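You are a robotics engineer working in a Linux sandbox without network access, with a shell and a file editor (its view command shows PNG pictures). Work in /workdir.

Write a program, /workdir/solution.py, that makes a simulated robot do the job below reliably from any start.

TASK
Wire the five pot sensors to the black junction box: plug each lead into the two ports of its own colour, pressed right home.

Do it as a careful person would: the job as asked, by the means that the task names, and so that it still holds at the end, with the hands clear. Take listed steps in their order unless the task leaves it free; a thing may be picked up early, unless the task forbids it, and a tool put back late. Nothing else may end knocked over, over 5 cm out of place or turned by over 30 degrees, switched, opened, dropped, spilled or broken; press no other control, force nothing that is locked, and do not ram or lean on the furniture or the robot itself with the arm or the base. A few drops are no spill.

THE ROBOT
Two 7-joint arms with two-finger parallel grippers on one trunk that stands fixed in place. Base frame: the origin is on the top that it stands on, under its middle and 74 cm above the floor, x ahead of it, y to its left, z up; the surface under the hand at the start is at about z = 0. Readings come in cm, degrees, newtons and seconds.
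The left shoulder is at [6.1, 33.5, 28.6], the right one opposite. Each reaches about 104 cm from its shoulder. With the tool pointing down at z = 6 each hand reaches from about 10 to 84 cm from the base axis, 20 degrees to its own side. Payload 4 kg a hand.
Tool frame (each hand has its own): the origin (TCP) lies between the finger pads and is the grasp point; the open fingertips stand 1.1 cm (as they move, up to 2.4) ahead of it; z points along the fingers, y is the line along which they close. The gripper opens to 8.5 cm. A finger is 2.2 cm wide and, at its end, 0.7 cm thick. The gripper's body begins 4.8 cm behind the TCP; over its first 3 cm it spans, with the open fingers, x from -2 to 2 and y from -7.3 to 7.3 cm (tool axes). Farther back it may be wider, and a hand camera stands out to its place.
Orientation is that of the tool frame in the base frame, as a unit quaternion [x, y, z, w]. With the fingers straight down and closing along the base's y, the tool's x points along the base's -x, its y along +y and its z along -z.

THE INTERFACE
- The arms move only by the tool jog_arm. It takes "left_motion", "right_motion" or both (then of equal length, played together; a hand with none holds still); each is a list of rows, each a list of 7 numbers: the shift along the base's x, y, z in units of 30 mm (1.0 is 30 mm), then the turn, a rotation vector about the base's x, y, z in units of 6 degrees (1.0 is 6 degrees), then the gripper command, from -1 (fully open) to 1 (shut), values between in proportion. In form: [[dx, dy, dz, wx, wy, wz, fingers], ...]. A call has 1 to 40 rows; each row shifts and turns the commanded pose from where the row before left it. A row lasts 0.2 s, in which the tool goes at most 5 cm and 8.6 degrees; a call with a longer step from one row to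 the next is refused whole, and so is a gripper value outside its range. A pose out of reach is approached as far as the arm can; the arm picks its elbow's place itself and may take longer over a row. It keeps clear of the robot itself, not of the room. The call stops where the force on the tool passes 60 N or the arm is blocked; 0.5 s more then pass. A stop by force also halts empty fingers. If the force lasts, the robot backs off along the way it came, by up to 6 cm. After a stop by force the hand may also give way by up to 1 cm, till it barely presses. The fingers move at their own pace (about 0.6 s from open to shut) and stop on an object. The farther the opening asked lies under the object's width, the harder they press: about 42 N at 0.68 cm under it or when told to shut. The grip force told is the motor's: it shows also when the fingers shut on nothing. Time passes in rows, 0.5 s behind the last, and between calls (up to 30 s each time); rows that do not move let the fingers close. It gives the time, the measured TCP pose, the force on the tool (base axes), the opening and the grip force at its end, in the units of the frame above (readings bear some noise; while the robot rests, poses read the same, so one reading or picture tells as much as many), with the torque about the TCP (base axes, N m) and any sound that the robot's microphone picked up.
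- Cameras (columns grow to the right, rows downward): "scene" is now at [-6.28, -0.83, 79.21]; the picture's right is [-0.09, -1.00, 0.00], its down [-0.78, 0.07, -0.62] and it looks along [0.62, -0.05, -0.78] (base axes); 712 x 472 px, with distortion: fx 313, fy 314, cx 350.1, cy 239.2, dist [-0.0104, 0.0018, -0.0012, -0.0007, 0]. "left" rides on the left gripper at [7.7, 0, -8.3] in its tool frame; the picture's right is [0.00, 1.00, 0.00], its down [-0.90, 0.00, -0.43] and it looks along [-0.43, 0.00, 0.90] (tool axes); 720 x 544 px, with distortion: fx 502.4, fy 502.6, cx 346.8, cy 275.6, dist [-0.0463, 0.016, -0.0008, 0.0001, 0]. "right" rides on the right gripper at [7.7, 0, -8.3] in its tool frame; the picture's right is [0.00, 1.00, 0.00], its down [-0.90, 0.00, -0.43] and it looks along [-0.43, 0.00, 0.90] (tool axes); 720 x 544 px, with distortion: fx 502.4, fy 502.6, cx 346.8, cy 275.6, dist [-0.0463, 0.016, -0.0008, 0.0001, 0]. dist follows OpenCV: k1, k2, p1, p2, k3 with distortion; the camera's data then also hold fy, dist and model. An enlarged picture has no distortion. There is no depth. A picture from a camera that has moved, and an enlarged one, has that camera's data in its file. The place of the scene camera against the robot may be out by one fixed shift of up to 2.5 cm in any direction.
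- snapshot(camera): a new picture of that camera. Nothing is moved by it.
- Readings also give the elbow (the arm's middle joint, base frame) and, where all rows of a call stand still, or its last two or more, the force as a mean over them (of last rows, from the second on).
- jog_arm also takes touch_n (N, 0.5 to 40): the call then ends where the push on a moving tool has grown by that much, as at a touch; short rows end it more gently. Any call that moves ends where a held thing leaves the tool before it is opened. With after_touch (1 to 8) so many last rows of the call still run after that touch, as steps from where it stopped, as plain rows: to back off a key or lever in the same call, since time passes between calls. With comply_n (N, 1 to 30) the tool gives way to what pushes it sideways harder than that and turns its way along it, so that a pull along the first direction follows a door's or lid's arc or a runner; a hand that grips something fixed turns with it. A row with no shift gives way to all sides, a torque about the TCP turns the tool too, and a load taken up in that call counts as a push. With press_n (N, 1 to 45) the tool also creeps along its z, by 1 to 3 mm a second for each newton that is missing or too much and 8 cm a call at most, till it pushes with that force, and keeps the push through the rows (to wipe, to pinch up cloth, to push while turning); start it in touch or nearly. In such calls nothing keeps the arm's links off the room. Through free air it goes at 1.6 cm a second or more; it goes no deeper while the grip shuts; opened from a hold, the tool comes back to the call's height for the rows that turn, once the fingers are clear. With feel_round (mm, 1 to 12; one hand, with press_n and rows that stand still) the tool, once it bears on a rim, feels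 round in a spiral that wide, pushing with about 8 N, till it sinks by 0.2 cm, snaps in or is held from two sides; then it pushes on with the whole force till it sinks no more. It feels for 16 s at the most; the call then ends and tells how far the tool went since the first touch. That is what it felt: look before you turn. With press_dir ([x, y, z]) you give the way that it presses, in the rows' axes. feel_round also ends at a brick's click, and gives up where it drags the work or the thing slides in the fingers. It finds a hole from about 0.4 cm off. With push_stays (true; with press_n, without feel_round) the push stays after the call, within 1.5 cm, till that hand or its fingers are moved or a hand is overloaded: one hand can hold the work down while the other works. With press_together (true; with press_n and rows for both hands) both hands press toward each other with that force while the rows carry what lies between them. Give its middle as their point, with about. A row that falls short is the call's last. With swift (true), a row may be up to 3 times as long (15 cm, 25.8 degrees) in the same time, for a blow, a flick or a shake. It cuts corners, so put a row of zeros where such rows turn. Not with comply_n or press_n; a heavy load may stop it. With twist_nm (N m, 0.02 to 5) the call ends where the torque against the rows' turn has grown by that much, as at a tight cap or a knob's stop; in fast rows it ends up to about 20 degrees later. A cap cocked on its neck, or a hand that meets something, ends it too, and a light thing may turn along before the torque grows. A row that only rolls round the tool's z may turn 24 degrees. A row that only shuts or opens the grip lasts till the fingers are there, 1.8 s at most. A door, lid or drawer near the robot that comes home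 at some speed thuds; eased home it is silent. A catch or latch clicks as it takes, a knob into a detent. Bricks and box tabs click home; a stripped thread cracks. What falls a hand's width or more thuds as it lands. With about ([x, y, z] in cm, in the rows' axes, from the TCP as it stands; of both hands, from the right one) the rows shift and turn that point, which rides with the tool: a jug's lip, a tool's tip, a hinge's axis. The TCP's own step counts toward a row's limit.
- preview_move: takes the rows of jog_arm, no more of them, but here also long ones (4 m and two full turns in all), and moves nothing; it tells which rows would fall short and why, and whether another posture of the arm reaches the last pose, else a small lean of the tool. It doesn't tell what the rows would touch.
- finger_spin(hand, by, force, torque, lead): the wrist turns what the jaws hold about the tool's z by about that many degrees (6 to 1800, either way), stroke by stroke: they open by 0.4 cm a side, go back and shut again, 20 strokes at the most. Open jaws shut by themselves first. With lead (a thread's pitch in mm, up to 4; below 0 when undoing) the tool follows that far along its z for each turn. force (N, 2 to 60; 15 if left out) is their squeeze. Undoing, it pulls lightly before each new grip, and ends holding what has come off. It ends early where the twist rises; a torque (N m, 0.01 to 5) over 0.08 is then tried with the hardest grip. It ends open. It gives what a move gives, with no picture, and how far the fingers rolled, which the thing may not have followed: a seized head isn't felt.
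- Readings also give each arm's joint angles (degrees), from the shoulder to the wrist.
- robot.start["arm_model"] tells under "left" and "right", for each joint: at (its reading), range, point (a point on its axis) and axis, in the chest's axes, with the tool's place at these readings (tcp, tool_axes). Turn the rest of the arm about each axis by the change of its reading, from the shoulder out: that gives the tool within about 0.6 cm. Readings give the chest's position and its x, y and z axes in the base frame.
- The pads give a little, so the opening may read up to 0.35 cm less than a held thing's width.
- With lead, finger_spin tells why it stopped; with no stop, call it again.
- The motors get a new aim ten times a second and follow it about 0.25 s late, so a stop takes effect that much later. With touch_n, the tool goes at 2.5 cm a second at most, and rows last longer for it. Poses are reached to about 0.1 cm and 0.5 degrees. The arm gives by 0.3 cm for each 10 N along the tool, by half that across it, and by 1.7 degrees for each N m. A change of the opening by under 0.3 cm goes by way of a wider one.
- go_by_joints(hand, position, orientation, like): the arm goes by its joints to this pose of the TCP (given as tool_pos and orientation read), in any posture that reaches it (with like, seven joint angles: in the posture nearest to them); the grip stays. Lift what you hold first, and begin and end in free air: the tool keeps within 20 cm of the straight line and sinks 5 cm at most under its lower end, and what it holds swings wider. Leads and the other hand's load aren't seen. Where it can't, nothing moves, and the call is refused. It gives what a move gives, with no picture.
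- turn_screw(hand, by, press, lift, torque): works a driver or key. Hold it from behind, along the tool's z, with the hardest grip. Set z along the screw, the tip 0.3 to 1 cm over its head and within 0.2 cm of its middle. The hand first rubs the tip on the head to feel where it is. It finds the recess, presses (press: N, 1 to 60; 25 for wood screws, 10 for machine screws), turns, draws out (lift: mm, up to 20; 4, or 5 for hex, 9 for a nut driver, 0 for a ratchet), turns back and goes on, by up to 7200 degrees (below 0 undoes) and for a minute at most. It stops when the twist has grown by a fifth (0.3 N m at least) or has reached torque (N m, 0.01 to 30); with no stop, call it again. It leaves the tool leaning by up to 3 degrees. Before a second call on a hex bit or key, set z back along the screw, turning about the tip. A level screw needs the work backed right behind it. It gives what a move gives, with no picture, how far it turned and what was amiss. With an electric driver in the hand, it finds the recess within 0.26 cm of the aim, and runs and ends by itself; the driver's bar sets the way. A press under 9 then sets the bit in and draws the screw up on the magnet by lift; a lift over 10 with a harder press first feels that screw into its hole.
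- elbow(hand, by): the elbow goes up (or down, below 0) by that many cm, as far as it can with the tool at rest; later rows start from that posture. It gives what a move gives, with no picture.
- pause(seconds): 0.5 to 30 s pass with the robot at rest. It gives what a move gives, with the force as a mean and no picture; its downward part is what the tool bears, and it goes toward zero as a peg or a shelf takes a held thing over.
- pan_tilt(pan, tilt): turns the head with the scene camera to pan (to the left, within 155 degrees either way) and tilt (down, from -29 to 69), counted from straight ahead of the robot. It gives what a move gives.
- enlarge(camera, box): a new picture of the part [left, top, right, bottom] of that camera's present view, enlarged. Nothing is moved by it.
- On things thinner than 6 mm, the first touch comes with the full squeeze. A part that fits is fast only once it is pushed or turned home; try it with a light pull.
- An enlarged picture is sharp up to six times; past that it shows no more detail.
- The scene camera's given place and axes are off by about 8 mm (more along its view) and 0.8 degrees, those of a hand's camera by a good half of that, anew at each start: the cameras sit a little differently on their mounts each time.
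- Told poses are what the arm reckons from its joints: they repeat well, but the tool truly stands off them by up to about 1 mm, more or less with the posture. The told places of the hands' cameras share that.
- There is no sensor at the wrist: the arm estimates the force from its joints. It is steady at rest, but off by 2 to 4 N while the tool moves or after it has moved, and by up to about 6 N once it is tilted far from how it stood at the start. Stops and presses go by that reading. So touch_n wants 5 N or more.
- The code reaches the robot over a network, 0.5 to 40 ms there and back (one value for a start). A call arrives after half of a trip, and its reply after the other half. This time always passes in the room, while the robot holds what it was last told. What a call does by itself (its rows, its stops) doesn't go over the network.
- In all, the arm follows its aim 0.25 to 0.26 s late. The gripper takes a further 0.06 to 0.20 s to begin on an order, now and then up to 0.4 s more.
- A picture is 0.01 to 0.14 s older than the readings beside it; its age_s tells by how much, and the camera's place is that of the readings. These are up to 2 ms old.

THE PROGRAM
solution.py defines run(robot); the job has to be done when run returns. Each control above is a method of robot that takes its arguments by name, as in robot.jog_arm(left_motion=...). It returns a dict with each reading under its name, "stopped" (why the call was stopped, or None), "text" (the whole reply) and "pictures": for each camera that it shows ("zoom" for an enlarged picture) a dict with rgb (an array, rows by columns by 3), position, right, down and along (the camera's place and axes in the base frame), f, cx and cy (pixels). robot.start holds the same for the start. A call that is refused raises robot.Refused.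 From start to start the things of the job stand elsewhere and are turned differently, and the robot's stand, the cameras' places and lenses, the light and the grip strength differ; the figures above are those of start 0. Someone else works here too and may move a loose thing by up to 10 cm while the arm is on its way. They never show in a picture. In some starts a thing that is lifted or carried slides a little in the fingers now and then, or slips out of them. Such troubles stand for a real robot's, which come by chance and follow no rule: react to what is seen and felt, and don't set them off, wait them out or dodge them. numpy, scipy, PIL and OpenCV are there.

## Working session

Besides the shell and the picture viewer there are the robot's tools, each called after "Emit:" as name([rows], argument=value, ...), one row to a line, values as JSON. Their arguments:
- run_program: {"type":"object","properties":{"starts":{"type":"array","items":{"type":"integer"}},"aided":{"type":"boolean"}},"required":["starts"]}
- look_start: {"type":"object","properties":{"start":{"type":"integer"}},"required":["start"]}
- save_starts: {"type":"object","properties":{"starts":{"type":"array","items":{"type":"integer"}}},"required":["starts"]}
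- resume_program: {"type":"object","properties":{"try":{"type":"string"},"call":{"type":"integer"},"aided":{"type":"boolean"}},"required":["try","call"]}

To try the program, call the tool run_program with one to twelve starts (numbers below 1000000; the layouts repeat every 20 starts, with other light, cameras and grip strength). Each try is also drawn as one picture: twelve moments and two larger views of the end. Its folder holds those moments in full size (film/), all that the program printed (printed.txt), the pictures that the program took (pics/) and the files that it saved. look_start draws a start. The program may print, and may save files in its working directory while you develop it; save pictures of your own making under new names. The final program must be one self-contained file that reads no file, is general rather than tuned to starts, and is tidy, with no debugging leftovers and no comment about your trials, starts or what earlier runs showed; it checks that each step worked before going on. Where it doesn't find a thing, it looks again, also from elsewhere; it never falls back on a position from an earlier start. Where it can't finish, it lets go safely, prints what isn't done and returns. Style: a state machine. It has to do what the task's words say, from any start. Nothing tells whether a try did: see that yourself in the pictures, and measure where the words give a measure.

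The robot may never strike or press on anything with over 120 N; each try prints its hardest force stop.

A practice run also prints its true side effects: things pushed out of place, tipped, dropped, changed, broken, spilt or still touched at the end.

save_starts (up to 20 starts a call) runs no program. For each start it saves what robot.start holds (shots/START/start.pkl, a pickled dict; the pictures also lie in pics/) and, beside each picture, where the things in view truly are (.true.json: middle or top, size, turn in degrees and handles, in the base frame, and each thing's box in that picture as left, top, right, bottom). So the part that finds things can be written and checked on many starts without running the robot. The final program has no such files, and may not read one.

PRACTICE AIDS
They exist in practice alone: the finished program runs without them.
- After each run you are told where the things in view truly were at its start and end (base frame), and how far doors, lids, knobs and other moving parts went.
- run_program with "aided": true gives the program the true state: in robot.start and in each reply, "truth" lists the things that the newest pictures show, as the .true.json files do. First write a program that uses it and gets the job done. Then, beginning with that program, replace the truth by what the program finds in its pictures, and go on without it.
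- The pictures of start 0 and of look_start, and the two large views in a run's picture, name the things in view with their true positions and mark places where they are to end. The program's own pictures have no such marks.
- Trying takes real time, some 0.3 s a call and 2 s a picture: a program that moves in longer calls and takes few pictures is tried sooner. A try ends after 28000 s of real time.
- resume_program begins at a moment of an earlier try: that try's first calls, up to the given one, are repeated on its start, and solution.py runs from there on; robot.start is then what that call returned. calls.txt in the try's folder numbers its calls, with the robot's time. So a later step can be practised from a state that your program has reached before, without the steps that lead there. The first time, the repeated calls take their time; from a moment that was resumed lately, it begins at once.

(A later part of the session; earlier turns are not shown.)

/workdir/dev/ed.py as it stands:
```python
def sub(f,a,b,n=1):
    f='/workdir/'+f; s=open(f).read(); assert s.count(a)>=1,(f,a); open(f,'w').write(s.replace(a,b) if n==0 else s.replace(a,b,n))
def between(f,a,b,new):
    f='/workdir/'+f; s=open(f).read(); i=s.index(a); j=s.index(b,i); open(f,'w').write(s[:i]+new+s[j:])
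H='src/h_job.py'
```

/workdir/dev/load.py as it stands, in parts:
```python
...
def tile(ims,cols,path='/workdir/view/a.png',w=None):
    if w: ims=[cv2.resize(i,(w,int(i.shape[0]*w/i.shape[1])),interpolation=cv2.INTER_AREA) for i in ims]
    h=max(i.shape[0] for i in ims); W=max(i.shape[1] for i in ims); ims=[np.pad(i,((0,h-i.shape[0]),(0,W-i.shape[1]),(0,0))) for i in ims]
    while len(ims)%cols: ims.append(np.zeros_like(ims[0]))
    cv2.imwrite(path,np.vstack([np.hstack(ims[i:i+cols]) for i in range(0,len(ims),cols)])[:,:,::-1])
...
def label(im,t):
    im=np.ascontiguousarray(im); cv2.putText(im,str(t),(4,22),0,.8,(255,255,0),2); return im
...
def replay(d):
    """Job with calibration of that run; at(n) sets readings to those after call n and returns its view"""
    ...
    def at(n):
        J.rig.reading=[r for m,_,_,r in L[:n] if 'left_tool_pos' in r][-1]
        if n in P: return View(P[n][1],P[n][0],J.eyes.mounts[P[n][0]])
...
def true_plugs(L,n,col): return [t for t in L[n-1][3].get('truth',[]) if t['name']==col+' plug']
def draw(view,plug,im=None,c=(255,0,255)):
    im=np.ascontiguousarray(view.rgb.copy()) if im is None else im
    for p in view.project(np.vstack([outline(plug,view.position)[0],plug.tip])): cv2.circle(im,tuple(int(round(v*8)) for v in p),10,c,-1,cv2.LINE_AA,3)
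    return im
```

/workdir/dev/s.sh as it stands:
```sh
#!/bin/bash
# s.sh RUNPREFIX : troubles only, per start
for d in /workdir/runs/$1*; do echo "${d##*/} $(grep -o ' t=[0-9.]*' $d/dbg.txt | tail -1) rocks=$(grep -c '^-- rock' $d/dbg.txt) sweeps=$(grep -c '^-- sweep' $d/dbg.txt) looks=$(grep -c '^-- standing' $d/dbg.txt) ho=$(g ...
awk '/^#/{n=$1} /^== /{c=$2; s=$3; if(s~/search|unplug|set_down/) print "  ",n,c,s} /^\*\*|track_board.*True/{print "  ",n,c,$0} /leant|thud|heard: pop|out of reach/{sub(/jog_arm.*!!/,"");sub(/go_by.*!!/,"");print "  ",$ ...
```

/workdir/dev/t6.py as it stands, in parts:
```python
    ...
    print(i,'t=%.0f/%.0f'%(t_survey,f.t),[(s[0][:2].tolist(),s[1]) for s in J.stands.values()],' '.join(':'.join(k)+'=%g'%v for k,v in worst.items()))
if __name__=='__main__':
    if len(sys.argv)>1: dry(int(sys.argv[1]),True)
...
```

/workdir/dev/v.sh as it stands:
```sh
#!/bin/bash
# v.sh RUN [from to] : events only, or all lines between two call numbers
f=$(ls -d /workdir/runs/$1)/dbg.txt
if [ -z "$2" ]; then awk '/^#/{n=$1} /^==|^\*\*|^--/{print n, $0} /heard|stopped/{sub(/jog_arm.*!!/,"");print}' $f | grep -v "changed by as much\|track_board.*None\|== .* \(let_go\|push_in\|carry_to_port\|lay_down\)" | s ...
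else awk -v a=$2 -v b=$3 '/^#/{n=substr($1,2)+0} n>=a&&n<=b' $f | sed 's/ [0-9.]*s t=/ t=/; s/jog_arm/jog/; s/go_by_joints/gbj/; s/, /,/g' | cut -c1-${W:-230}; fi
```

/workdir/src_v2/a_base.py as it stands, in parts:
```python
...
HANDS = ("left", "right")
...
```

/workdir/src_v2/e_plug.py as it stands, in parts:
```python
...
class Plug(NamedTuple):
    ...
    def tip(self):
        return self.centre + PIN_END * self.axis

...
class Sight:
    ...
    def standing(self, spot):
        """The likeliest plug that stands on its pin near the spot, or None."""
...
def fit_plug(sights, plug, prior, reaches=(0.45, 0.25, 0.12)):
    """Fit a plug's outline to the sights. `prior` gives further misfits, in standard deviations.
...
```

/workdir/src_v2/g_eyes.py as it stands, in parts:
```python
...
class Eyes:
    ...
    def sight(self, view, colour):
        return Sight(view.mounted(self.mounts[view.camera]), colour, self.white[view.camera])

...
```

Emit:
run_program(starts=[140,142,143,146,147,150,151,154], aided=true)

```text
start 140: the program ran to its end; ended at 1054 s after 653 calls; force stops 0; side effects: none; picture: runs/017_start140/film.png
truly, at the start (base frame, cm): red lead middle [73.1, 46.2, 0.2]; red plug middle [64.2, 39.5, 0.7], turned 117.0 degrees; red plug middle [62.4, 43.1, 0.7], turned 117.0 degrees; yellow lead middle [66.5, -34.9, 0.3]; yellow plug middle [58.7, -43.9, 0.7], turned 129.0 degrees; yellow plug middle [55.5, -36.9, 0.7], turned 117.0 degrees; green lead middle [29.9, -36.4, 0.3]; green plug middle [30.1, -25.3, 0.7], turned -10.0 degrees; green plug middle [34.0, -26.1, 0.7], turned -10.0 degrees; blue lead middle [62.8, -46.7, 0.9]; blue plug middle [52.5, -48.7, 0.7], turned -57.0 degrees; blue plug middle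 [54.0, -40.6, 0.8], turned 139.0 degrees; white lead middle [59.5, 46.1, 0.3]; white plug middle [48.3, 46.4, 0.7], turned 55.0 degrees; white plug middle [50.8, 49.5, 0.7], turned 53.0 degrees; sensor bar middle [54.3, 4.0, 2.7], turned 95.0 degrees
truly, at the end (base frame, cm): red lead middle [55.5, -5.3, 6.3]; red plug middle [61.7, 0.1, 5.1], turned -54.0 degrees; red plug middle [53.7, -8.9, 5.3], turned -22.0 degrees; yellow lead middle [54.9, 4.3, 6.6]; yellow plug middle [60.9, 9.3, 5.2], turned -85.0 degrees; yellow plug middle [53.1, -2.5, 5.3], turned -16.0 degrees; green lead middle [60.2, 0.9, 6.9]; green plug middle [62.1, -4.5, 5.2], turned -89.0 degrees; green plug middle [52.5, 3.9, 5.3], turned -13.0 degrees; blue lead middle [55.8, 13.3, 15.6]; blue plug middle [60.4, 13.9, 5.2], turned 99.0 degrees; blue plug middle [51.9, 10.3, 5.3], turned -158.0 degrees; white lead middle [36.1, -3.7, 2.2]; white plug middle [40.7, -9.3, 0.7], turned 123.0 degrees; white plug middle [39.4, -6.0, 0.7], turned 145.0 degrees; sensor bar middle [54.3, 4.0, 2.7], turned 95.0 degrees
white, recover: the move was stopped: stopped in row 21 (left hand): the held thing left the tool; the commanded pose is now the measured one
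white, hand_over: the free plug does not stand still on its pin
white, hand_over: the free plug does not stand still on its pin
white, hand_over: the left hand fell short of [ 25. -20.   8.]
white, hand_over: the left hand fell short of [ 23. -21.   8.]
white, pick_up: the right hand does not hold the plug alone
Not pressed home: the white lead's junction box plug, the white lead's sensor plug

start 142: the program ran to its end; ended at 1081 s after 700 calls; force stops 0; side effects: blue lead box is still touched; picture: runs/017_start142/film.png
truly, at the start (base frame, cm): red lead middle [73.3, 54.8, 0.2]; red plug middle [62.5, 52.4, 0.7], turned 91.0 degrees; red plug middle [62.3, 56.4, 0.7], turned 92.0 degrees; yellow lead middle [73.4, -32.6, 0.2]; yellow plug middle [62.9, -29.0, 0.7], turned 64.0 degrees; yellow plug middle [64.9, -25.5, 0.7], turned 59.0 degrees; green lead middle [47.3, -27.3, 0.3]; green plug middle [39.5, -19.4, 0.7], turned 36.0 degrees; green plug middle [42.8, -17.2, 0.7], turned 36.0 degrees; blue lead middle [69.7, -44.6, 0.3]; blue plug middle [59.0, -41.6, 0.7], turned 65.0 degrees; blue plug middle [60.8, -38.0, 0.7], turned 65.0 degrees; white lead middle [70.6, 65.9, 0.3]; white plug middle [60.3, 61.9, 0.7], turned 103.0 degrees; white plug middle [59.6, 65.8, 0.7], turned 103.0 degrees; sensor bar middle [53.0, 17.0, 2.7], turned 105.0 degrees
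truly, at the end (base frame, cm): red lead middle [55.7, 8.0, 6.2]; red plug middle [61.0, 14.4, 5.1], turned -46.0 degrees; red plug middle [54.7, 4.2, 5.3], turned -14.0 degrees; yellow lead middle [61.7, 14.1, 9.7]; yellow plug middle [53.0, 10.4, 5.3], turned 28.0 degrees; yellow plug middle [58.6, 23.3, 5.1], turned -72.0 degrees; green lead middle [59.6, 14.4, 7.2]; green plug middle [62.2, 10.0, 5.1], turned -86.0 degrees; green plug middle [51.3, 16.5, 5.3], turned -4.0 degrees; blue lead middle [32.5, 16.5, 18.4]; blue plug middle [31.1, 18.0, 1.3], turned -15.0 degrees; blue plug middle [36.8, 20.9, 34.7], turned 123.0 degrees; white lead middle [52.7, 25.3, 7.6]; white plug middle [59.8, 18.9, 5.1], turned -40.0 degrees; white plug middle [47.9, 28.9, 5.3], turned 16.0 degrees; sensor bar middle [53.0, 17.0, 2.7], turned 105.0 degrees
red, hand_over: the move was stopped: stopped in row 8 (right hand): the arm was blocked (upper arm on something outside); the commanded pose is now the measured one
white, hand_over: the move was stopped: stopped in row 8 (right hand): the arm was blocked (upper arm on something outside); the commanded pose is now the measured one
blue, hand_over: the free plug does not stand still on its pin
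blue, hand_over: the free plug does not stand still on its pin
blue, hand_over: the free plug does not stand still on its pin
blue, hand_over: the free plug does not stand still on its pin
blue, hand_over: the free plug does not stand still on its pin
blue, hand_over: the free plug does not stand still on its pin
blue, hand_over: the free plug does not stand still on its pin
Traceback (most recent call last):
  File "solution.py", line 1570, in run
    try: J.run()
         ~~~~~^^
  File "solution.py", line 913, in run
    state = state()
  File "solution.py", line 1509, in g
    if self.rig.reading.get('time',0)>CAP: raise RuntimeError('time cap')
                                           ^^^^^^^^^^^^^^^^^^^^^^^^^^^^^^
RuntimeError: time cap

start 143: the program ran to its end; ended at 751 s after 477 calls; force stops 0; side effects: none; picture: runs/017_start143/film.png
truly, at the start (base frame, cm): red lead middle [48.9, 36.0, 0.3]; red plug middle [37.8, 34.8, 0.7], turned 87.0 degrees; red plug middle [38.1, 38.8, 0.7], turned 88.0 degrees; yellow lead middle [61.2, -30.2, 0.3]; yellow plug middle [52.8, -37.3, 0.7], turned 122.0 degrees; yellow plug middle [50.8, -33.9, 0.7], turned 125.0 degrees; green lead middle [46.1, -35.3, 0.3]; green plug middle [50.9, -25.7, 0.7], turned -29.0 degrees; green plug middle [54.3, -27.7, 0.7], turned -28.0 degrees; blue lead middle [64.2, -52.5, 0.3]; blue plug middle [53.2, -51.4, 0.7], turned 76.0 degrees; blue plug middle [54.3, -47.5, 0.7], turned 76.0 degrees; white lead middle [57.8, 40.5, 0.3]; white plug middle [47.3, 43.9, 0.7], turned 63.0 degrees; white plug middle [49.2, 47.4, 0.7], turned 63.0 degrees; sensor bar middle [52.7, 5.2, 2.7], turned 82.0 degrees
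truly, at the end (base frame, cm): red lead middle [58.1, -8.9, 10.4]; red plug middle [49.1, -7.2, 5.3], turned -25.0 degrees; red plug middle [59.0, -0.3, 5.1], turned -102.0 degrees; yellow lead middle [59.5, -0.5, 10.6]; yellow plug middle [50.0, -0.8, 5.3], turned 16.0 degrees; yellow plug middle [60.3, 8.8, 5.1], turned -89.0 degrees; green lead middle [51.7, -4.4, 6.9]; green plug middle [50.9, 5.5, 5.3], turned -6.0 degrees; green plug middle [58.3, -4.9, 5.1], turned -99.0 degrees; blue lead middle [53.6, 15.5, 8.0]; blue plug middle [61.0, 13.3, 5.2], turned -99.0 degrees; blue plug middle [51.9, 11.8, 5.3], turned -12.0 degrees; white lead middle [61.8, 14.1, 9.1]; white plug middle [52.8, 18.2, 5.3], turned -13.0 degrees; white plug middle [59.7, 4.2, 5.1], turned -91.0 degrees; sensor bar middle [52.7, 5.2, 2.7], turned 82.0 degrees
All ten plugs are pressed home.

start 146: the program ran to its end; ended at 981 s after 612 calls; force stops 0; side effects: none; picture: runs/017_start146/film.png
truly, at the start (base frame, cm): red lead middle [74.2, 34.1, 0.2]; red plug middle [64.3, 29.1, 0.7], turned 103.0 degrees; red plug middle [63.2, 33.0, 0.7], turned 104.0 degrees; yellow lead middle [64.4, -47.4, 0.4]; yellow plug middle [54.4, -42.6, 0.7], turned 15.0 degrees; yellow plug middle [56.7, -39.4, 0.7], turned 58.0 degrees; green lead middle [37.9, -38.3, 0.3]; green plug middle [35.3, -27.5, 0.7], turned 5.0 degrees; green plug middle [39.2, -27.3, 0.7], turned 5.0 degrees; blue lead middle [60.8, -53.0, 0.3]; blue plug middle [50.1, -55.9, 0.7], turned 97.0 degrees; blue plug middle [49.8, -51.9, 0.7], turned 97.0 degrees; white lead middle [55.9, 47.6, 0.3]; white plug middle [44.9, 47.1, 0.7], turned 84.0 degrees; white plug middle [45.4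, 51.0, 0.7], turned 84.0 degrees; sensor bar middle [53.4, -0.9, 2.7], turned 95.0 degrees
truly, at the end (base frame, cm): red lead middle [61.9, -13.5, 10.7]; red plug middle [52.8, -13.8, 5.3], turned -27.0 degrees; red plug middle [60.8, -4.8, 5.1], turned -82.0 degrees; yellow lead middle [52.7, -0.9, 7.9]; yellow plug middle [59.9, 4.3, 5.1], turned -93.0 degrees; yellow plug middle [52.2, -7.4, 5.3], turned -28.0 degrees; green lead middle [59.6, -4.6, 7.2]; green plug middle [61.2, -9.4, 5.1], turned -106.0 degrees; green plug middle [51.6, -1.0, 5.3], turned -10.0 degrees; blue lead middle [32.6, -0.1, 1.9]; blue plug middle [33.4, 9.6, 0.7], turned -49.0 degrees; blue plug middle [34.4, 8.5, 0.8], turned -47.0 degrees; white lead middle [60.1, 9.5, 10.8]; white plug middle [50.4, 11.7, 5.3], turned 0.0 degrees; white plug middle [60.4, -0.2, 5.1], turned -85.0 degrees; sensor bar middle [53.4, -0.9, 2.7], turned 95.0 degrees
blue, hand_over: the free plug does not stand still on its pin
blue, hand_over: the free plug does not stand still on its pin
solution.py:21: RuntimeWarning: invalid value encountered in divide
  return v / np.linalg.norm(v, axis=-1, keepdims=True)
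blue, hand_over: the free plug does not stand still on its pin
blue, hand_over: the free plug does not stand still on its pin
blue, hand_over: the free plug does not stand still on its pin
blue, hand_over: the free plug does not stand still on its pin
blue, set_down: the left hand fell short of [34.  8. 19.]
Not pressed home: the blue lead's junction box plug, the blue lead's sensor plug

start 147: the program ran to its end; ended at 878 s after 577 calls; force stops 0; side effects: none; picture: runs/017_start147/film.png
truly, at the start (base frame, cm): red lead middle [51.2, 49.7, 0.3]; red plug middle [43.9, 41.4, 0.7], turned 130.0 degrees; red plug middle [41.4, 44.6, 0.7], turned 132.0 degrees; yellow lead middle [66.2, -28.8, 0.3]; yellow plug middle [55.8, -32.4, 0.7], turned 100.0 degrees; yellow plug middle [55.2, -28.5, 0.7], turned 101.0 degrees; green lead middle [40.1, -44.7, 0.3]; green plug middle [39.8, -33.7, 0.7], turned -8.0 degrees; green plug middle [43.8, -34.3, 0.7], turned -8.0 degrees; blue lead middle [66.6, -39.1, 0.3]; blue plug middle [55.5, -40.2, 0.7], turned 87.0 degrees; blue plug middle [55.9, -36.2, 0.7], turned 87.0 degrees; white lead middle [56.4, 59.0, 0.3]; white plug middle [47.7, 52.2, 0.7], turned 125.0 degrees; white plug middle [45.9, 55.6, 0.7], turned 120.0 degrees; sensor bar middle [53.1, 10.0, 2.7], turned 97.0 degrees
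truly, at the end (base frame, cm): red lead middle [61.9, -2.5, 9.6]; red plug middle [52.8, -2.9, 5.3], turned -24.0 degrees; red plug middle [60.6, 6.3, 5.1], turned -85.0 degrees; yellow lead middle [61.1, 6.2, 9.9]; yellow plug middle [52.1, 3.5, 5.3], turned 26.0 degrees; yellow plug middle [59.5, 15.5, 5.2], turned -86.0 degrees; green lead middle [59.1, 7.2, 7.1]; green plug middle [61.1, 1.7, 5.1], turned -88.0 degrees; green plug middle [51.3, 9.8, 5.3], turned -21.0 degrees; blue lead middle [58.6, 12.5, 9.8]; blue plug middle [50.5, 16.2, 5.3], turned 33.0 degrees; blue plug middle [58.9, 20.0, 5.2], turned -82.0 degrees; white lead middle [58.7, 21.1, 6.7]; white plug middle [49.8, 22.5, 5.3], turned 3.0 degrees; white plug middle [60.0, 11.0, 5.2], turned -84.0 degrees
green, hand_over: the free plug does not stand still on its pin
red, hand_over: the free plug does not stand still on its pin
All ten plugs are pressed home.

start 150: the program ran to its end; ended at 1059 s after 633 calls; force stops 0; side effects: none; picture: runs/017_start150/film.png
truly, at the start (base frame, cm): red lead middle [71.3, 51.9, 0.3]; red plug middle [62.7, 44.9, 0.7], turned 121.0 degrees; red plug middle [60.8, 48.4, 0.7], turned 121.0 degrees; yellow lead middle [62.6, -38.6, 0.5]; yellow plug middle [51.7, -36.9, 0.7], turned 73.0 degrees; yellow plug middle [52.6, -34.1, 0.7], turned 68.0 degrees; green lead middle [27.9, -40.3, 0.3]; green plug middle [26.9, -29.2, 0.7], turned -3.0 degrees; green plug middle [30.8, -29.6, 0.7], turned -3.0 degrees; blue lead middle [66.3, -37.6, 0.4]; blue plug middle [59.2, -46.3, 0.7], turned 42.0 degrees; blue plug middle [56.8, -43.2, 0.7], turned 41.0 degrees; white lead middle [50.6, 63.6, 0.3]; white plug middle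 [40.2, 59.7, 0.7], turned 102.0 degrees; white plug middle [39.5, 63.6, 0.7], turned 102.0 degrees; sensor bar middle [51.2, 11.3, 2.7], turned 98.0 degrees
truly, at the end (base frame, cm): red lead middle [60.3, -0.8, 10.4]; red plug middle [51.2, -1.6, 5.3], turned -25.0 degrees; red plug middle [58.8, 7.8, 5.1], turned -82.0 degrees; yellow lead middle [59.5, 7.5, 10.6]; yellow plug middle [50.3, 4.8, 5.3], turned -2.0 degrees; yellow plug middle [57.5, 16.9, 5.1], turned -42.0 degrees; green lead middle [55.0, 7.8, 6.9]; green plug middle [59.4, 3.2, 5.3], turned -83.0 degrees; green plug middle [49.4, 11.1, 5.3], turned -19.0 degrees; blue lead middle [34.6, 5.0, 1.8]; blue plug middle [35.2, -9.3, 0.7], turned 27.0 degrees; blue plug middle [31.0, 18.7, 0.8], turned 155.0 degrees; white lead middle [57.7, 21.2, 7.8]; white plug middle [47.6, 23.8, 5.3], turned 5.0 degrees; white plug middle [58.1, 12.3, 5.1], turned -81.0 degrees; sensor bar middle [51.2, 11.3, 2.7], turned 98.0 degrees
green, let_go: the left hand fell short of [59.  6. 11.]
blue, pick_up: the right hand does not hold the plug alone
blue, pick_up: the right hand does not hold the plug alone
blue, pick_up: the move was stopped: stopped in row 7 (right hand): the held thing left the tool; the commanded pose is now the measured one
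blue, pick_up: the right hand does not hold the plug alone
blue, pick_up: the right hand does not hold the plug alone
solution.py:21: RuntimeWarning: invalid value encountered in divide
  return v / np.linalg.norm(v, axis=-1, keepdims=True)
blue, hand_over: the free plug does not stand still on its pin
blue, push_in: the left hand fell short of [57. 23. 10.]
Traceback (most recent call last):
  File "solution.py", line 1570, in run
    try: J.run()
         ~~~~~^^
  File "solution.py", line 913, in run
    state = state()
  File "solution.py", line 1509, in g
    if self.rig.reading.get('time',0)>CAP: raise RuntimeError('time cap')
                                           ^^^^^^^^^^^^^^^^^^^^^^^^^^^^^^
RuntimeError: time cap

start 151: the program ran to its end; ended at 1053 s after 706 calls; force stops 0; side effects: blue lead sensor is still touched; picture: runs/017_start151/film.png
truly, at the start (base frame, cm): red lead middle [52.6, 46.8, 0.4]; red plug middle [44.6, 39.0, 0.7], turned 107.0 degrees; red plug middle [42.4, 42.4, 0.7], turned 126.0 degrees; yellow lead middle [65.2, -38.3, 0.3]; yellow plug middle [54.8, -42.3, 0.7], turned 102.0 degrees; yellow plug middle [54.1, -38.3, 0.7], turned 103.0 degrees; green lead middle [31.7, -54.2, 0.3]; green plug middle [27.1, -44.1, 0.7], turned 16.0 degrees; green plug middle [31.0, -43.2, 0.7], turned 16.0 degrees; blue lead middle [75.5, -62.7, 0.0]; blue plug middle [64.4, -63.3, 0.7], turned 72.0 degrees; blue plug middle [64.9, -59.3, 0.7], turned 75.0 degrees; white lead middle [48.6, 41.1, 0.3]; white plug middle [40.8, 33.2, 0.7], turned 127.0 degrees; white plug middle [38.5, 36.5, 0.7], turned 127.0 degrees; sensor bar middle [50.5, -2.6, 2.7], turned 66.0 degrees
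truly, at the end (base frame, cm): red lead middle [52.1, -17.3, 10.9]; red plug middle [43.6, -13.6, 5.3], turned -28.0 degrees; red plug middle [55.0, -9.7, 5.1], turned -94.0 degrees; yellow lead middle [50.4, -1.2, 7.2]; yellow plug middle [58.7, -1.3, 5.1], turned -99.0 degrees; yellow plug middle [46.2, -7.7, 5.3], turned -26.0 degrees; green lead middle [28.4, 10.2, 1.9]; green plug middle [35.8, 14.1, 0.7], turned 168.0 degrees; green plug middle [38.1, 13.1, 0.8], turned 134.0 degrees; blue lead middle [28.0, 16.6, 20.8]; blue plug middle [34.8, 19.3, 31.9], turned -140.0 degrees; blue plug middle [28.4, 15.6, 2.1], turned 41.0 degrees; white lead middle [53.9, 2.1, 7.8]; white plug middle [56.9, -5.5, 5.1], turned -44.0 degrees; white plug middle [54.1, 9.8, 5.3], turned -22.0 degrees; sensor bar middle [50.5, -2.6, 2.7], turned 66.0 degrees
green, hand_over: the free plug does not stand still on its pin
green, hand_over: the free plug does not stand still on its pin
green, hand_over: the free plug does not stand still on its pin
green, hand_over: the free plug does not stand still on its pin
green, hand_over: the free plug does not stand still on its pin
green, hand_over: the free plug does not stand still on its pin
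green, hand_over: the free plug does not stand still on its pin
blue, hand_over: the free plug does not stand still on its pin
Traceback (most recent call last):
  File "solution.py", line 1570, in run
    try: J.run()
         ~~~~~^^
  File "solution.py", line 913, in run
    state = state()
  File "solution.py", line 1509, in g
    if self.rig.reading.get('time',0)>CAP: raise RuntimeError('time cap')
                                           ^^^^^^^^^^^^^^^^^^^^^^^^^^^^^^
RuntimeError: time cap

start 154: the program ran to its end; ended at 1071 s after 547 calls; force stops 0; side effects: none; picture: runs/017_start154/film.png
truly, at the start (base frame, cm): red lead middle [53.4, 57.1, 0.3]; red plug middle [42.3, 57.8, 0.7], turned 78.0 degrees; red plug middle [43.3, 61.7, 0.7], turned 78.0 degrees; yellow lead middle [73.8, -36.3, 0.5]; yellow plug middle [63.4, -32.8, 0.7], turned 51.0 degrees; yellow plug middle [64.5, -30.6, 0.7], turned -21.0 degrees; green lead middle [39.8, -30.0, 0.3]; green plug middle [39.4, -19.0, 0.7], turned -7.0 degrees; green plug middle [43.4, -19.6, 0.7], turned -7.0 degrees; blue lead middle [70.8, -35.3, 0.3]; blue plug middle [62.9, -43.1, 0.7], turned 123.0 degrees; blue plug middle [60.5, -39.5, 0.7], turned 123.0 degrees; white lead middle [71.5, 67.7, 0.3]; white plug middle [61.6, 62.6, 0.7], turned 109.0 degrees; white plug middle [60.5, 66.4, 0.7], turned 109.0 degrees; sensor bar middle [49.9, 13.1, 2.7], turned 103.0 degrees
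truly, at the end (base frame, cm): red lead middle [57.2, -8.5, 8.1]; red plug middle [51.3, -0.7, 5.6], turned -25.0 degrees; red plug middle [62.9, -1.7, 1.9], turned -166.0 degrees; yellow lead middle [57.1, 7.4, 11.4]; yellow plug middle [49.9, 5.5, 5.3], turned -93.0 degrees; yellow plug middle [56.3, 18.0, 5.2], turned -74.0 degrees; green lead middle [52.3, 3.9, 7.5]; green plug middle [48.6, 11.7, 5.4], turned 17.0 degrees; green plug middle [54.7, 0.4, 1.9], turned -20.0 degrees; blue lead middle [31.0, 5.5, 0.5]; blue plug middle [32.0, 18.1, 0.7], turned -146.0 degrees; blue plug middle [39.4, -4.0, 0.7], turned 174.0 degrees; white lead middle [55.8, 23.3, 10.7]; white plug middle [46.0, 24.3, 5.3], turned 7.0 degrees; white plug middle [57.2, 13.6, 5.1], turned -74.0 degrees; sensor bar middle [50.3, 12.2, 2.7], turned 102.0 degrees
red, hand_over: the move was stopped: stopped in row 8 (right hand): the arm was blocked (upper arm on something outside); the commanded pose is now the measured one
white, hand_over: the move was stopped: stopped in row 6 (right hand): the arm was blocked (upper arm on something outside); the commanded pose is now the measured one
yellow, hand_over: the move was stopped: stopped in row 3 (right hand): the held thing left the tool; the commanded pose is now the measured one
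blue, hand_over: the free plug does not stand still on its pin
blue, hand_over: the free plug does not stand still on its pin
blue, pick_up: the left hand does not hold the plug alone
blue, lay_down: the move was stopped: stopped in row 14 (right hand): the arm was blocked (upper arm on something outside); the commanded pose is now the measured one
blue, lay_down: the move was stopped: stopped in row 3 (right hand): the arm was blocked (upper arm on something outside); the commanded pose is now the measured one
Traceback (most recent call last):
  File "solution.py", line 1570, in run
    try: J.run()
         ~~~~~^^
  File "solution.py", line 913, in run
    state = state()
  File "solution.py", line 1509, in g
    if self.rig.reading.get('time',0)>CAP: raise RuntimeError('time cap')
                                           ^^^^^^^^^^^^^^^^^^^^^^^^^^^^^^
RuntimeError: time cap
```

```bash
cd /workdir
cat > dev/st.sh <<'E'
#!/bin/bash
# standing results per hand-over
awk '/^#/{n=$1} /^== .* hand_over/{f=($0~/\[-?(0\.9|1\.)[0-9]* /)?"flat":"slant"; printf "\n%s %s %s:",n,$2,f} /^-- standing/{h=($0~/left/)?"L":"R"; s=$0; sub(/.*-> /,"",s); t=s; sub(/ TRUTH.*/,"",s); sub(/.*TRUTH /,"",t); gsub(/, /,",",t); k=split(t,a," "); u="?"; for(i=1;i<=k;i++){split(a[i],b,/[],]/); if(b[3]+0<15)u=a[i]}; if(s!="None"){sub(/.*\],\[/,"",s); sub(/ *-0.[0-9]* *\]\)|-1. *\]\)/,"",s); gsub(/ +/," ",s)}; printf " %s{%s}%s",h,s,u}' /workdir/runs/$1/dbg.txt | cut -c1-${W:-210}; echo
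E
chmod +x dev/st.sh; for r in 143 147 151; do dev/st.sh 017_start$r; done
```

```text
#41 green flat: L{-0.19 -0.02}[30.9,-7.2,2.2]t12
#60 green slant: R{None}[28.8,18.3,2.4]t14 R{ 0.17 0.17}[28.8,15.3,2.2]t13
#118 red flat: R{ 0.03 0.08 }[30.4,16.3,2.3]t2
#138 red slant: L{None}[27.6,-3.8,2.1]t23 L{None}[28.7,-4.2,2.0]t30 L{None}[27.6,-3.9,1.9]t38 L{-0.31 -0.34}[29.6,-2.0,2.0]t28 L{-0.25 -0.26}[29.5,-2.2,2.1]t22
#217 white flat: R{ 0.08 0.15}[31.5,16.7,2.3]t8
#237 white slant: L{None}[29.7,-3.5,2.2]t11 L{-0.03 -0.21}[29.8,-3.1,2.2]t13
#296 yellow flat: L{-0.1 -0.13}[29.8,-7.2,2.3]t9
#316 yellow slant: R{None}[30.2,13.6,2.2]t14 R{None}[30.1,13.5,2.2]t18 R{ 0.14 0.32}[30.1,13.4,2.2]t19
#381 blue flat: L{ 0. -0.2}[31.0,-6.7,2.3]t9
#401 blue slant: R{None}[28.3,14.4,2.2]t12 R{None}[28.3,14.4,2.2]t13 R{ 0.21 0.15}[28.3,14.4,2.2]t13


#41 green flat: L{None}[31.6,-8.7,2.2]t16 L{None}[30.9,-8.6,2.1]t26 L{None}[30.2,-7.6,2.1]t27 L{None}[30.0,-7.3,2.0]t28 L{None}[29.8,-7.1,2.0]t29
#83 green flat: L{ 0.06 -0.26}[31.1,-7.9,2.2]t14
#103 green slant: R{None}[29.2,14.5,2.3]t6 R{ 0.14 0.03}[29.2,14.5,2.3]t6
#161 red flat: R{ 0.13 0.14}[32.0,16.9,2.3]t7
#181 red slant: L{None}[27.1,-3.4,2.1]t22 L{None}[29.0,-2.4,2.1]t23 L{-0.26 -0.35}[29.1,-2.3,2.1]t25 L{-0.22 -0.31}[29.0,-2.5,2.2]t20 L{None}[30.3,-3.7,2.2]t16
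#223 red slant: L{None}[27.9,-4.0,2.1]t21 L{None}[25.9,-4.1,2.0]t28 L{-0.22 -0.3}[30.4,-1.1,2.1]t21 L{-0.18 -0.27}[30.3,-1.2,2.2]t16
#295 white flat: R{ 0.01 0.09 }[30.7,16.0,2.3]t3
#315 white slant: L{-0.04 -0.27}[30.3,-3.0,2.2]t14
#369 yellow flat: L{-0.1 -0.08}[30.4,-6.0,2.3]t5
#389 yellow slant: R{None}[30.1,12.7,2.2]t15 R{ 0.09 0.29}[30.0,12.6,2.2]t17
#446 blue flat: L{-0.11 -0.13}[30.1,-6.4,2.3]t7
#466 blue slant: R{None}[30.8,11.7,2.2]t13 R{ 0.19 0.22}[30.7,11.6,2.2]t15


#41 green flat: L{-0.06 -0.1}[27.6,-7.0,2.3]t4
#60 green slant: R{None}[29.7,16.1,2.2]t18 R{ 0.27 0.19}[29.7,15.9,2.2]t18 R{None}[30.6,17.0,2.2]t17 R{None}[30.2,16.1,2.2]t20 R{None}[30.5,16.2,2.1]t25
#103 green slant: R{None}[30.1,15.3,2.2]t19 R{None}[29.9,16.5,2.1]t23 R{None}[28.9,17.5,2.1]t27 R{None}[27.3,18.0,1.9]t35 R{None}[29.2,17.5,2.0]t33
#162 green flat: R{None}[29.8,24.1,3.9]t39 R{None}[29.4,24.3,3.6]t45 R{None}[29.9,17.6,2.8]t35 R{None}[30.4,20.0,2.3]t38 R{None}[30.5,18.8,1.9]t37
#204 green flat: R{None}[30.0,23.8,3.8]t39 R{None}[31.0,21.8,2.9]t31 R{None}[29.1,19.0,2.8]t36 R{None}[31.2,23.5,2.7]t47 R{None}[30.5,18.8,1.9]t38
#262 green flat: R{None}[32.4,12.8,3.5]t18 R{None}[34.0,14.9,2.8]t22 R{None}[33.0,13.9,2.6]t20 R{None}[34.3,15.1,2.1]t26 R{ 0.11 0.44}[34.3,15.1,2.1]t25
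#304 green flat: R{None}[32.4,20.3,3.0]t28 R{None}[31.6,20.5,2.8]t22 R{None}[37.8,19.2,2.7]t31 R{None}[34.5,14.6,2.1]t24 R{ 0.13 0.42}[34.5,14.6,2.1]t24
#362 green flat: R{None}? R{None}? R{None}? R{None}? R{None}?
#396 red flat: R{ 0.08 0.09}[31.2,16.0,2.3]t3
#415 red slant: L{None}[23.6,-3.2,2.2]t20 L{-0.21 -0.32}[26.9,-2.3,2.2]t21 L{-0.12 -0.28}[27.0,-3.0,2.2]t16
#479 white flat: R{None}[31.8,16.0,2.3]t3 R{ 0.09 0.06}[31.7,16.0,2.3]t4
#506 white slant: L{None}[23.8,-4.3,2.2]t18 L{ 0.17 -0.27}[26.3,-2.0,2.2]t18
#565 yellow flat: L{ 0.02 -0.18}[28.9,-7.5,2.3]t8
#585 yellow slant: R{None}[28.1,11.7,3.9]t40 R{None}[29.9,16.6,2.0]t30 R{ 0.18 0.31}[27.5,16.8,2.2]t20 R{ 0.12 0.22}[28.2,16.3,2.2]t14
#656 blue flat: L{-0.04 -0.13}[27.6,-5.5,2.3]t4
#676 blue slant: R{None}[28.7,11.5,3.7]t42 R{None}[28.5,15.7,2.2]t19 R{None}[28.1,16.6,2.1]t25 R{None}[28.4,15.6,2.1]t24 R{None}[28.4,15.6,2.1]t24
```

```bash
cd /workdir/dev; cat > t10.py <<'E'
from load import *
def seq(run,a,b,col):
    J,L,at=replay(run)
    for n,c,k,r in L[a:b]:
        if c=='enlarge' and k['camera']!='scene':
            v=at(n); t=[p for p in true_plugs(L,n,col) if p['centre'][2]<12]
            s=J.eyes.sight(v,col); spot=np.array(t[0]['centre']) if t else np.array([30,0,2.3]); p=s.standing(spot)
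            sh=fit_plug([s],p,lambda p:[p.tip[2]/0.05,*p.axis[:2]/0.3])[1] if p else 0
            print(n,k['camera'][0],J.rig.reading['time'],t and (t[0]['centre'],t[0].get('tilt')),p and (p.centre,p.axis),round(sh,2))
        elif 'left_tool_pos' in r: print('   ',n,*[f"{h[0]}{r[h+'_tool_pos']}" for h in HANDS if h+'_motion' in k or k.get('hand')==h])
if __name__=='__main__': seq(sys.argv[1],int(sys.argv[2]),int(sys.argv[3]),sys.argv[4])
E
python t10.py 017_start143 139 176 red | sed 's/array//g'; python t10.py 017_start143 402 424 blue | sed 's/array//g'
```

```text
    140 r[26.86, -7.48, 37.64]
    141 r[26.85, -7.56, 36.88]
    142 r[26.86, -7.48, 35.22]
143 l 259.6 ([30.4, -3.7, 2.1], 24) (([30.38, -3.66,  2.1 ]), ([-0.15, -0.37, -0.92])) 1.0
    144 l[37.18, -1.04, 10.66]
145 l 260.7 ([30.4, -3.7, 2.1], 24) (([30.47, -3.45,  2.15]), ([-0.15, -0.36, -0.92])) 1.0
    146 l[30.94, -0.93, 8.37]
147 l 261.8 ([27.6, -3.8, 2.1], 23) (([27.67, -3.95,  2.12]), ([-0.01, -0.39, -0.92])) 0.98
    148 l[33.32, 2.66, 13.01]
    149 r[26.88, -7.46, 34.92]
150 l 264.3 ([28.5, -3.6, 2.0], 28) (([28.42, -3.51,  2.03]), ([-0.26, -0.38, -0.89])) 1.0
    151 l[34.98, -1.02, 10.67]
152 l 265.4 ([28.5, -3.6, 2.0], 28) (([28.45, -3.36,  2.1 ]), ([-0.25, -0.37, -0.9 ])) 1.0
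    153 l[28.74, -0.82, 8.33]
154 l 266.5 ([28.7, -4.2, 2.0], 30) (([27.16, -4.64,  2.04]), ([-0.29, -0.39, -0.87])) 1.0
    155 l[33.35, 2.66, 13.05]
    156 r[26.9, -7.58, 34.48]
157 l 269.2 ([29.3, -3.9, 2.0], 30) (([29.32, -3.91,  2.01]), ([-0.24, -0.42, -0.88])) 1.0
    158 l[35.91, -1.43, 10.68]
159 l 270.3 ([29.3, -3.9, 2.0], 30) (([29.34, -3.75,  2.06]), ([-0.24, -0.41, -0.88])) 1.0
    160 l[29.61, -1.35, 8.33]
161 l 271.4 ([27.6, -3.9, 1.9], 38) (([27.56, -3.99,  1.88]), ([ 0.36, -0.49, -0.8 ])) 1.0
    162 l[33.37, 2.68, 13.12]
    163 r[26.8, -7.48, 34.06]
164 l 274.1 ([29.6, -2.0, 2.0], 28) (([29.63, -1.91,  2.07]), ([-0.31, -0.33, -0.89])) 1.0
    165 l[36.0, 0.75, 10.74]
166 l 275.2 ([29.6, -2.0, 2.0], 28) (([29.61, -1.86,  2.03]), ([-0.31, -0.35, -0.89])) 1.0
    167 l[29.76, 0.74, 8.29]
168 l 276.4 ([29.6, -2.0, 2.0], 28) (([29.64, -2.07,  2.1 ]), ([-0.32, -0.32, -0.89])) 1.0
    169 l[33.39, 2.64, 13.01]
    170 r[26.91, -7.51, 34.91]
171 l 279.4 ([29.5, -2.2, 2.1], 22) (([29.49, -2.09,  2.16]), ([-0.25, -0.27, -0.93])) 1.0
    172 l[36.12, 0.78, 10.74]
173 l 280.5 ([29.5, -2.2, 2.1], 22) (([29.48, -2.07,  2.12]), ([-0.26, -0.28, -0.93])) 1.0
    174 l[29.61, 0.53, 8.3]
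175 l 281.8 ([29.5, -2.2, 2.1], 22) (([29.46, -2.14,  2.18]), ([-0.25, -0.26, -0.93])) 1.0
    176 l[31.53, 1.97, 7.4]
    403 l[34.47, 18.9, 37.56]
    404 l[34.32, 18.86, 36.91]
    405 l[34.34, 18.79, 35.29]
406 r 661.5 ([28.2, 14.7, 2.2], 13) (([28.1 , 15.72,  2.29]), ([-0.07,  0.02, -1.  ])) 0.45
    407 r[27.84, 7.87, 10.72]
408 r 662.7 ([28.3, 14.4, 2.2], 12) (([28.37, 14.57,  2.22]), ([ 0.19,  0.14, -0.97])) 0.57
    409 r[26.12, 12.75, 8.29]
410 r 663.9 ([28.3, 14.4, 2.2], 12) (([28.28, 14.58,  2.22]), ([ 0.19,  0.16, -0.97])) 0.95
    411 r[24.17, 10.16, 13.0]
    412 l[34.35, 18.89, 34.83]
413 r 666.5 ([28.3, 14.4, 2.2], 13) (([28.22, 14.56,  2.2 ]), ([ 0.21,  0.17, -0.96])) 0.71
    414 r[28.54, 7.12, 10.72]
415 r 667.7 ([28.3, 14.4, 2.2], 13) (([28.35, 14.57,  2.19]), ([ 0.23,  0.14, -0.96])) 0.88
    416 r[26.27, 12.62, 8.22]
417 r 668.8 ([28.3, 14.4, 2.2], 13) (([28.23, 14.7 ,  2.21]), ([ 0.2 ,  0.15, -0.97])) 0.88
    418 r[24.13, 10.29, 13.04]
    419 l[34.44, 18.77, 34.54]
420 r 671.2 ([28.3, 14.4, 2.2], 13) (([28.22, 14.54,  2.2 ]), ([ 0.21,  0.17, -0.96])) 0.71
    421 r[28.66, 6.98, 10.79]
422 r 672.4 ([28.3, 14.4, 2.2], 13) (([28.29, 14.68,  2.2 ]), ([ 0.22,  0.14, -0.96])) 0.9
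    423 r[26.12, 12.78, 8.22]
424 r 673.7 ([28.3, 14.4, 2.2], 13) (([28.21, 14.59,  2.22]), ([ 0.2 ,  0.14, -0.97])) 0.86
```

```bash
cd /workdir/dev; python t10.py 017_start147 44 66 green | sed 's/array//g' | grep -v "^  "; python t10.py 017_start151 62 102 green | sed 's/array//g'| grep -v "^  "; python - <<'E'
from load import *
ims=[]
for run,col,ns in (('017_start143','blue',(413,415,417)),('017_start147','green',(46,48,50)),('017_start151','green',(79,81,83))):
    J,L,at=replay(run)
    for n in ns:
        v=at(n)
        if v is None: continue
        s=J.eyes.sight(v,col); t=[p for p in true_plugs(L,n,col) if p['centre'][2]<12]; p=s.standing(np.array(t[0]['centre']))
        ims.append(label(draw(v,p) if p else v.rgb,n))
tile(ims,3,w=480)
E
```

```text
46 l 102.5 ([31.4, -8.7, 2.2], 16) (([31.47, -8.81,  2.16]), ([ 0.07, -0.31, -0.95])) 1.0
48 l 104.1 ([31.4, -8.7, 2.2], 16) (([31.45, -8.58,  2.22]), ([ 0.05, -0.3 , -0.95])) 1.0
50 l 105.5 ([31.6, -8.7, 2.2], 16) (([31.61, -8.72,  2.19]), ([ 0.03, -0.29, -0.96])) 1.0
53 l 108.2 ([31.4, -8.6, 2.2], 18) (([31.47, -8.75,  2.14]), ([ 0.07, -0.35, -0.94])) 1.0
55 l 109.8 ([31.4, -8.6, 2.2], 18) (([31.45, -8.52,  2.2 ]), ([ 0.05, -0.33, -0.94])) 1.0
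57 l 110.9 ([30.9, -8.6, 2.1], 26) (([30.96, -8.49,  2.05]), ([ 0.27, -0.36, -0.89])) 1.0
60 l 113.7 ([30.8, -7.7, 2.2], 17) (([30.88, -7.76,  2.18]), ([ 0.04, -0.33, -0.94])) 1.0
62 l 115.1 ([30.8, -7.7, 2.2], 17) (([30.83, -7.58,  2.2 ]), ([ 0.02, -0.32, -0.95])) 1.0
64 l 116.4 ([30.2, -7.6, 2.1], 27) (([30.29, -7.61,  2.03]), ([ 0.28, -0.36, -0.89])) 1.0
65 r 119.8 ([30.2, 15.7, 2.2], 18) (([30.21, 15.17,  2.18]), ([ 0.29,  0.13, -0.95])) 1.0
67 r 121.2 ([29.9, 15.9, 2.2], 18) (([29.78, 16.09,  2.16]), ([ 0.28,  0.18, -0.94])) 1.0
69 r 122.5 ([29.7, 16.1, 2.2], 18) (([29.52, 16.23,  2.16]), ([ 0.28,  0.2 , -0.94])) 1.0
72 r 125.4 ([29.7, 15.9, 2.2], 18) (([29.59, 16.01,  2.17]), ([ 0.27,  0.19, -0.95])) 1.0
74 r 126.6 ([29.7, 15.9, 2.2], 18) (([29.58, 16.08,  2.19]), ([ 0.27,  0.18, -0.95])) 1.0
76 r 127.9 ([29.7, 15.9, 2.2], 18) (([29.48, 15.93,  2.16]), ([ 0.27,  0.19, -0.94])) 1.0
79 r 131.2 ([30.8, 16.0, 2.3], 17) (([30.92, 16.11,  2.18]), ([ 0.27,  0.16, -0.95])) 1.0
81 r 132.5 ([30.5, 15.9, 2.3], 17) (([30.41, 16.21,  2.2 ]), ([ 0.26,  0.14, -0.95])) 1.0
83 r 133.8 ([30.6, 17.0, 2.2], 17) (([30.36, 17.56,  2.2 ]), ([ 0.25,  0.2 , -0.95])) 0.95
86 r 136.6 ([30.3, 15.8, 2.2], 20) (([30.25, 15.89,  2.15]), ([ 0.3 ,  0.18, -0.94])) 1.0
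88 r 138.0 ([30.3, 15.8, 2.2], 20) (([30.29, 16.01,  2.14]), ([ 0.31,  0.18, -0.93])) 1.0
90 r 139.3 ([30.2, 16.1, 2.2], 20) (([30.02, 16.29,  2.13]), ([ 0.29,  0.24, -0.93])) 1.0
93 r 142.0 ([30.1, 16.0, 2.2], 20) (([30.06, 16.08,  2.14]), ([ 0.29,  0.21, -0.93])) 1.0
95 r 143.3 ([30.1, 16.0, 2.2], 20) (([29.97, 16.11,  2.18]), ([ 0.28,  0.2 , -0.94])) 1.0
97 r 144.4 ([30.5, 16.2, 2.1], 25) (([30.28, 16.35,  2.11]), ([ 0.38,  0.21, -0.9 ])) 0.9
```

View /workdir/view/a.png

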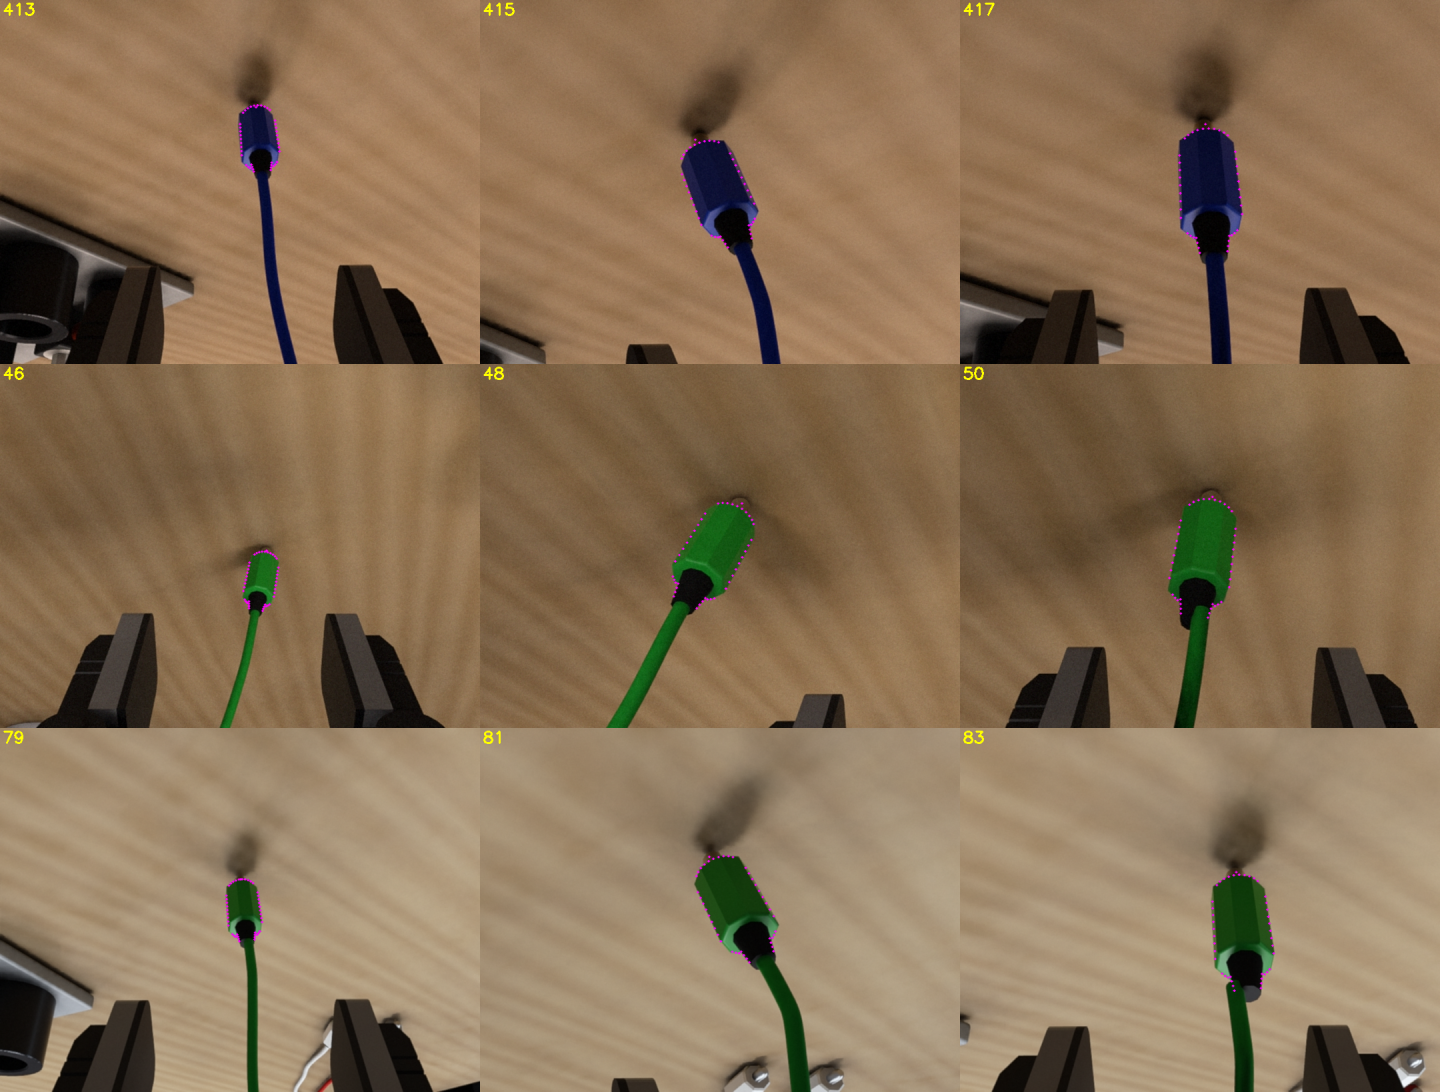

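```bash
cd /workdir; N=7 W=150 dev/s.sh 017_start1[45][024] | grep -v "does not stand"; n=$(grep -m1 "upper arm on" runs/017_start142/dbg.txt | cut -d' ' -f1 | tr -d '#'); W=200 dev/v.sh 017_start142 $((n-9)) $n | grep -v "enlarge\|^==" | sed 's/F\[[^]]*\] w[0-9./]* //g'
```

```text
017_start140  t=1053.5 rocks=0 sweeps=10 looks=31 ho=15 | Not pressed home: the white lead's junction box plug, the white lead's sensor plug
   #430 white unplug
   #439  heard: pop
   #444  heard: thud | stopped in row 21 (left hand): the held thing left the tool
   #444 white ** recover : stopped in row 21 (left hand): the held thing left the tool
   #446 white search
   #456  heard: pop
017_start142  t=1081.5 rocks=0 sweeps=8 looks=50 ho=16 | 
   #164  the right upper arm leant on something, up to 87 N | hardest press of base, trunk or arm so far: 78 N | stopped in row 8 (right hand): the ar
   #164 red ** hand_over : stopped in row 8 (right hand): the arm was blocked (upper arm on something outside)
   #165 pause 3.1s t=274.0 !! the right upper arm leant on something, up to 20 N | hardest press of base, trunk or arm so far: 78 N
   #166  the right upper arm leant on something, up to 19 N | hardest press of base, trunk or arm so far: 78 N
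   #167  the right upper arm leant on something, up to 16 N | hardest press of base, trunk or arm so far: 78 N
   #249  the right upper arm leant on something, up to 59 N | hardest press of base, trunk or arm so far: 78 N | stopped in row 8 (right hand): the ar
   #249 white ** hand_over : stopped in row 8 (right hand): the arm was blocked (upper arm on something outside)
017_start150  t=1058.0 rocks=4 sweeps=9 looks=28 ho=11 | 
   #94 green ** let_go : the left hand fell short of [59.  6. 11.]
   #376 blue search
   #390 blue ** pick_up : the right hand does not hold the plug alone
   #400 blue ** pick_up : the right hand does not hold the plug alone
   #410 blue ** pick_up : stopped in row 7 (right hand): the held thing left the tool
   #413 blue search
   #428 blue set_down
017_start154  t=1070.8 rocks=0 sweeps=8 looks=25 ho=12 | 
   #158  the right upper arm leant on something, up to 67 N | hardest press of base, trunk or arm so far: 63 N | stopped in row 8 (right hand): the ar
   #158 red ** hand_over : stopped in row 8 (right hand): the arm was blocked (upper arm on something outside)
   #159 pause 3.1s t=277.1 !! the right upper arm leant on something, up to 22 N | hardest press of base, trunk or arm so far: 63 N
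   #160  the right upper arm leant on something, up to 20 N | hardest press of base, trunk or arm so far: 63 N
   #161  the right upper arm leant on something, up to 17 N | hardest press of base, trunk or arm so far: 63 N
   #198  heard: pop | hardest press of base, trunk or arm so far: 63 N
   #214  the right upper arm leant on something, up to 9 N | hardest press of base, trunk or arm so far: 63 N
#155 jog t=262.8 R[26.89,-7.5,34.45] J[-16,17,-84,96,17,83,130]
#157 jog t=264.1 L[36.89,2.87,10.7] J[17,33,-4,118,-57,40,-47]
#159 jog t=265.4 L[30.42,2.68,8.31] J[16,34,-11,130,-72,30,-32]
-- standing_plug['left'] -> Plug([29.49  0.06  2.2 ],[ 0.07 -0.28 -0.96]) TRUTH [29.5,-0.1,2.2]t16 [26.5,-7.7,32.5]t37
#161 jog t=266.9 L[29.81,4.55,7.47] J[3,42,-15,139,-99,36,14]
#162 jog t=268.7 L[29.47,0.97,3.93] J[11,49,-13,138,-114,38,25]
#163 jog t=269.8 L[29.49,0.96,3.95] J[11,49,-13,138,-114,38,25]
#164 jog t=272.5 L[32.08,0.71,13.36] J[42,24,9,119,-43,38,-65] R[32.96,-22.28,33.65] J[-60,17,-101,102,18,82,132] !! the right upper arm leant
** hand_over raised Trouble: the move was stopped: stopped in row 8 (right hand): the arm was blocked (upper arm on something outside); the commanded pose is now the measured one
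```

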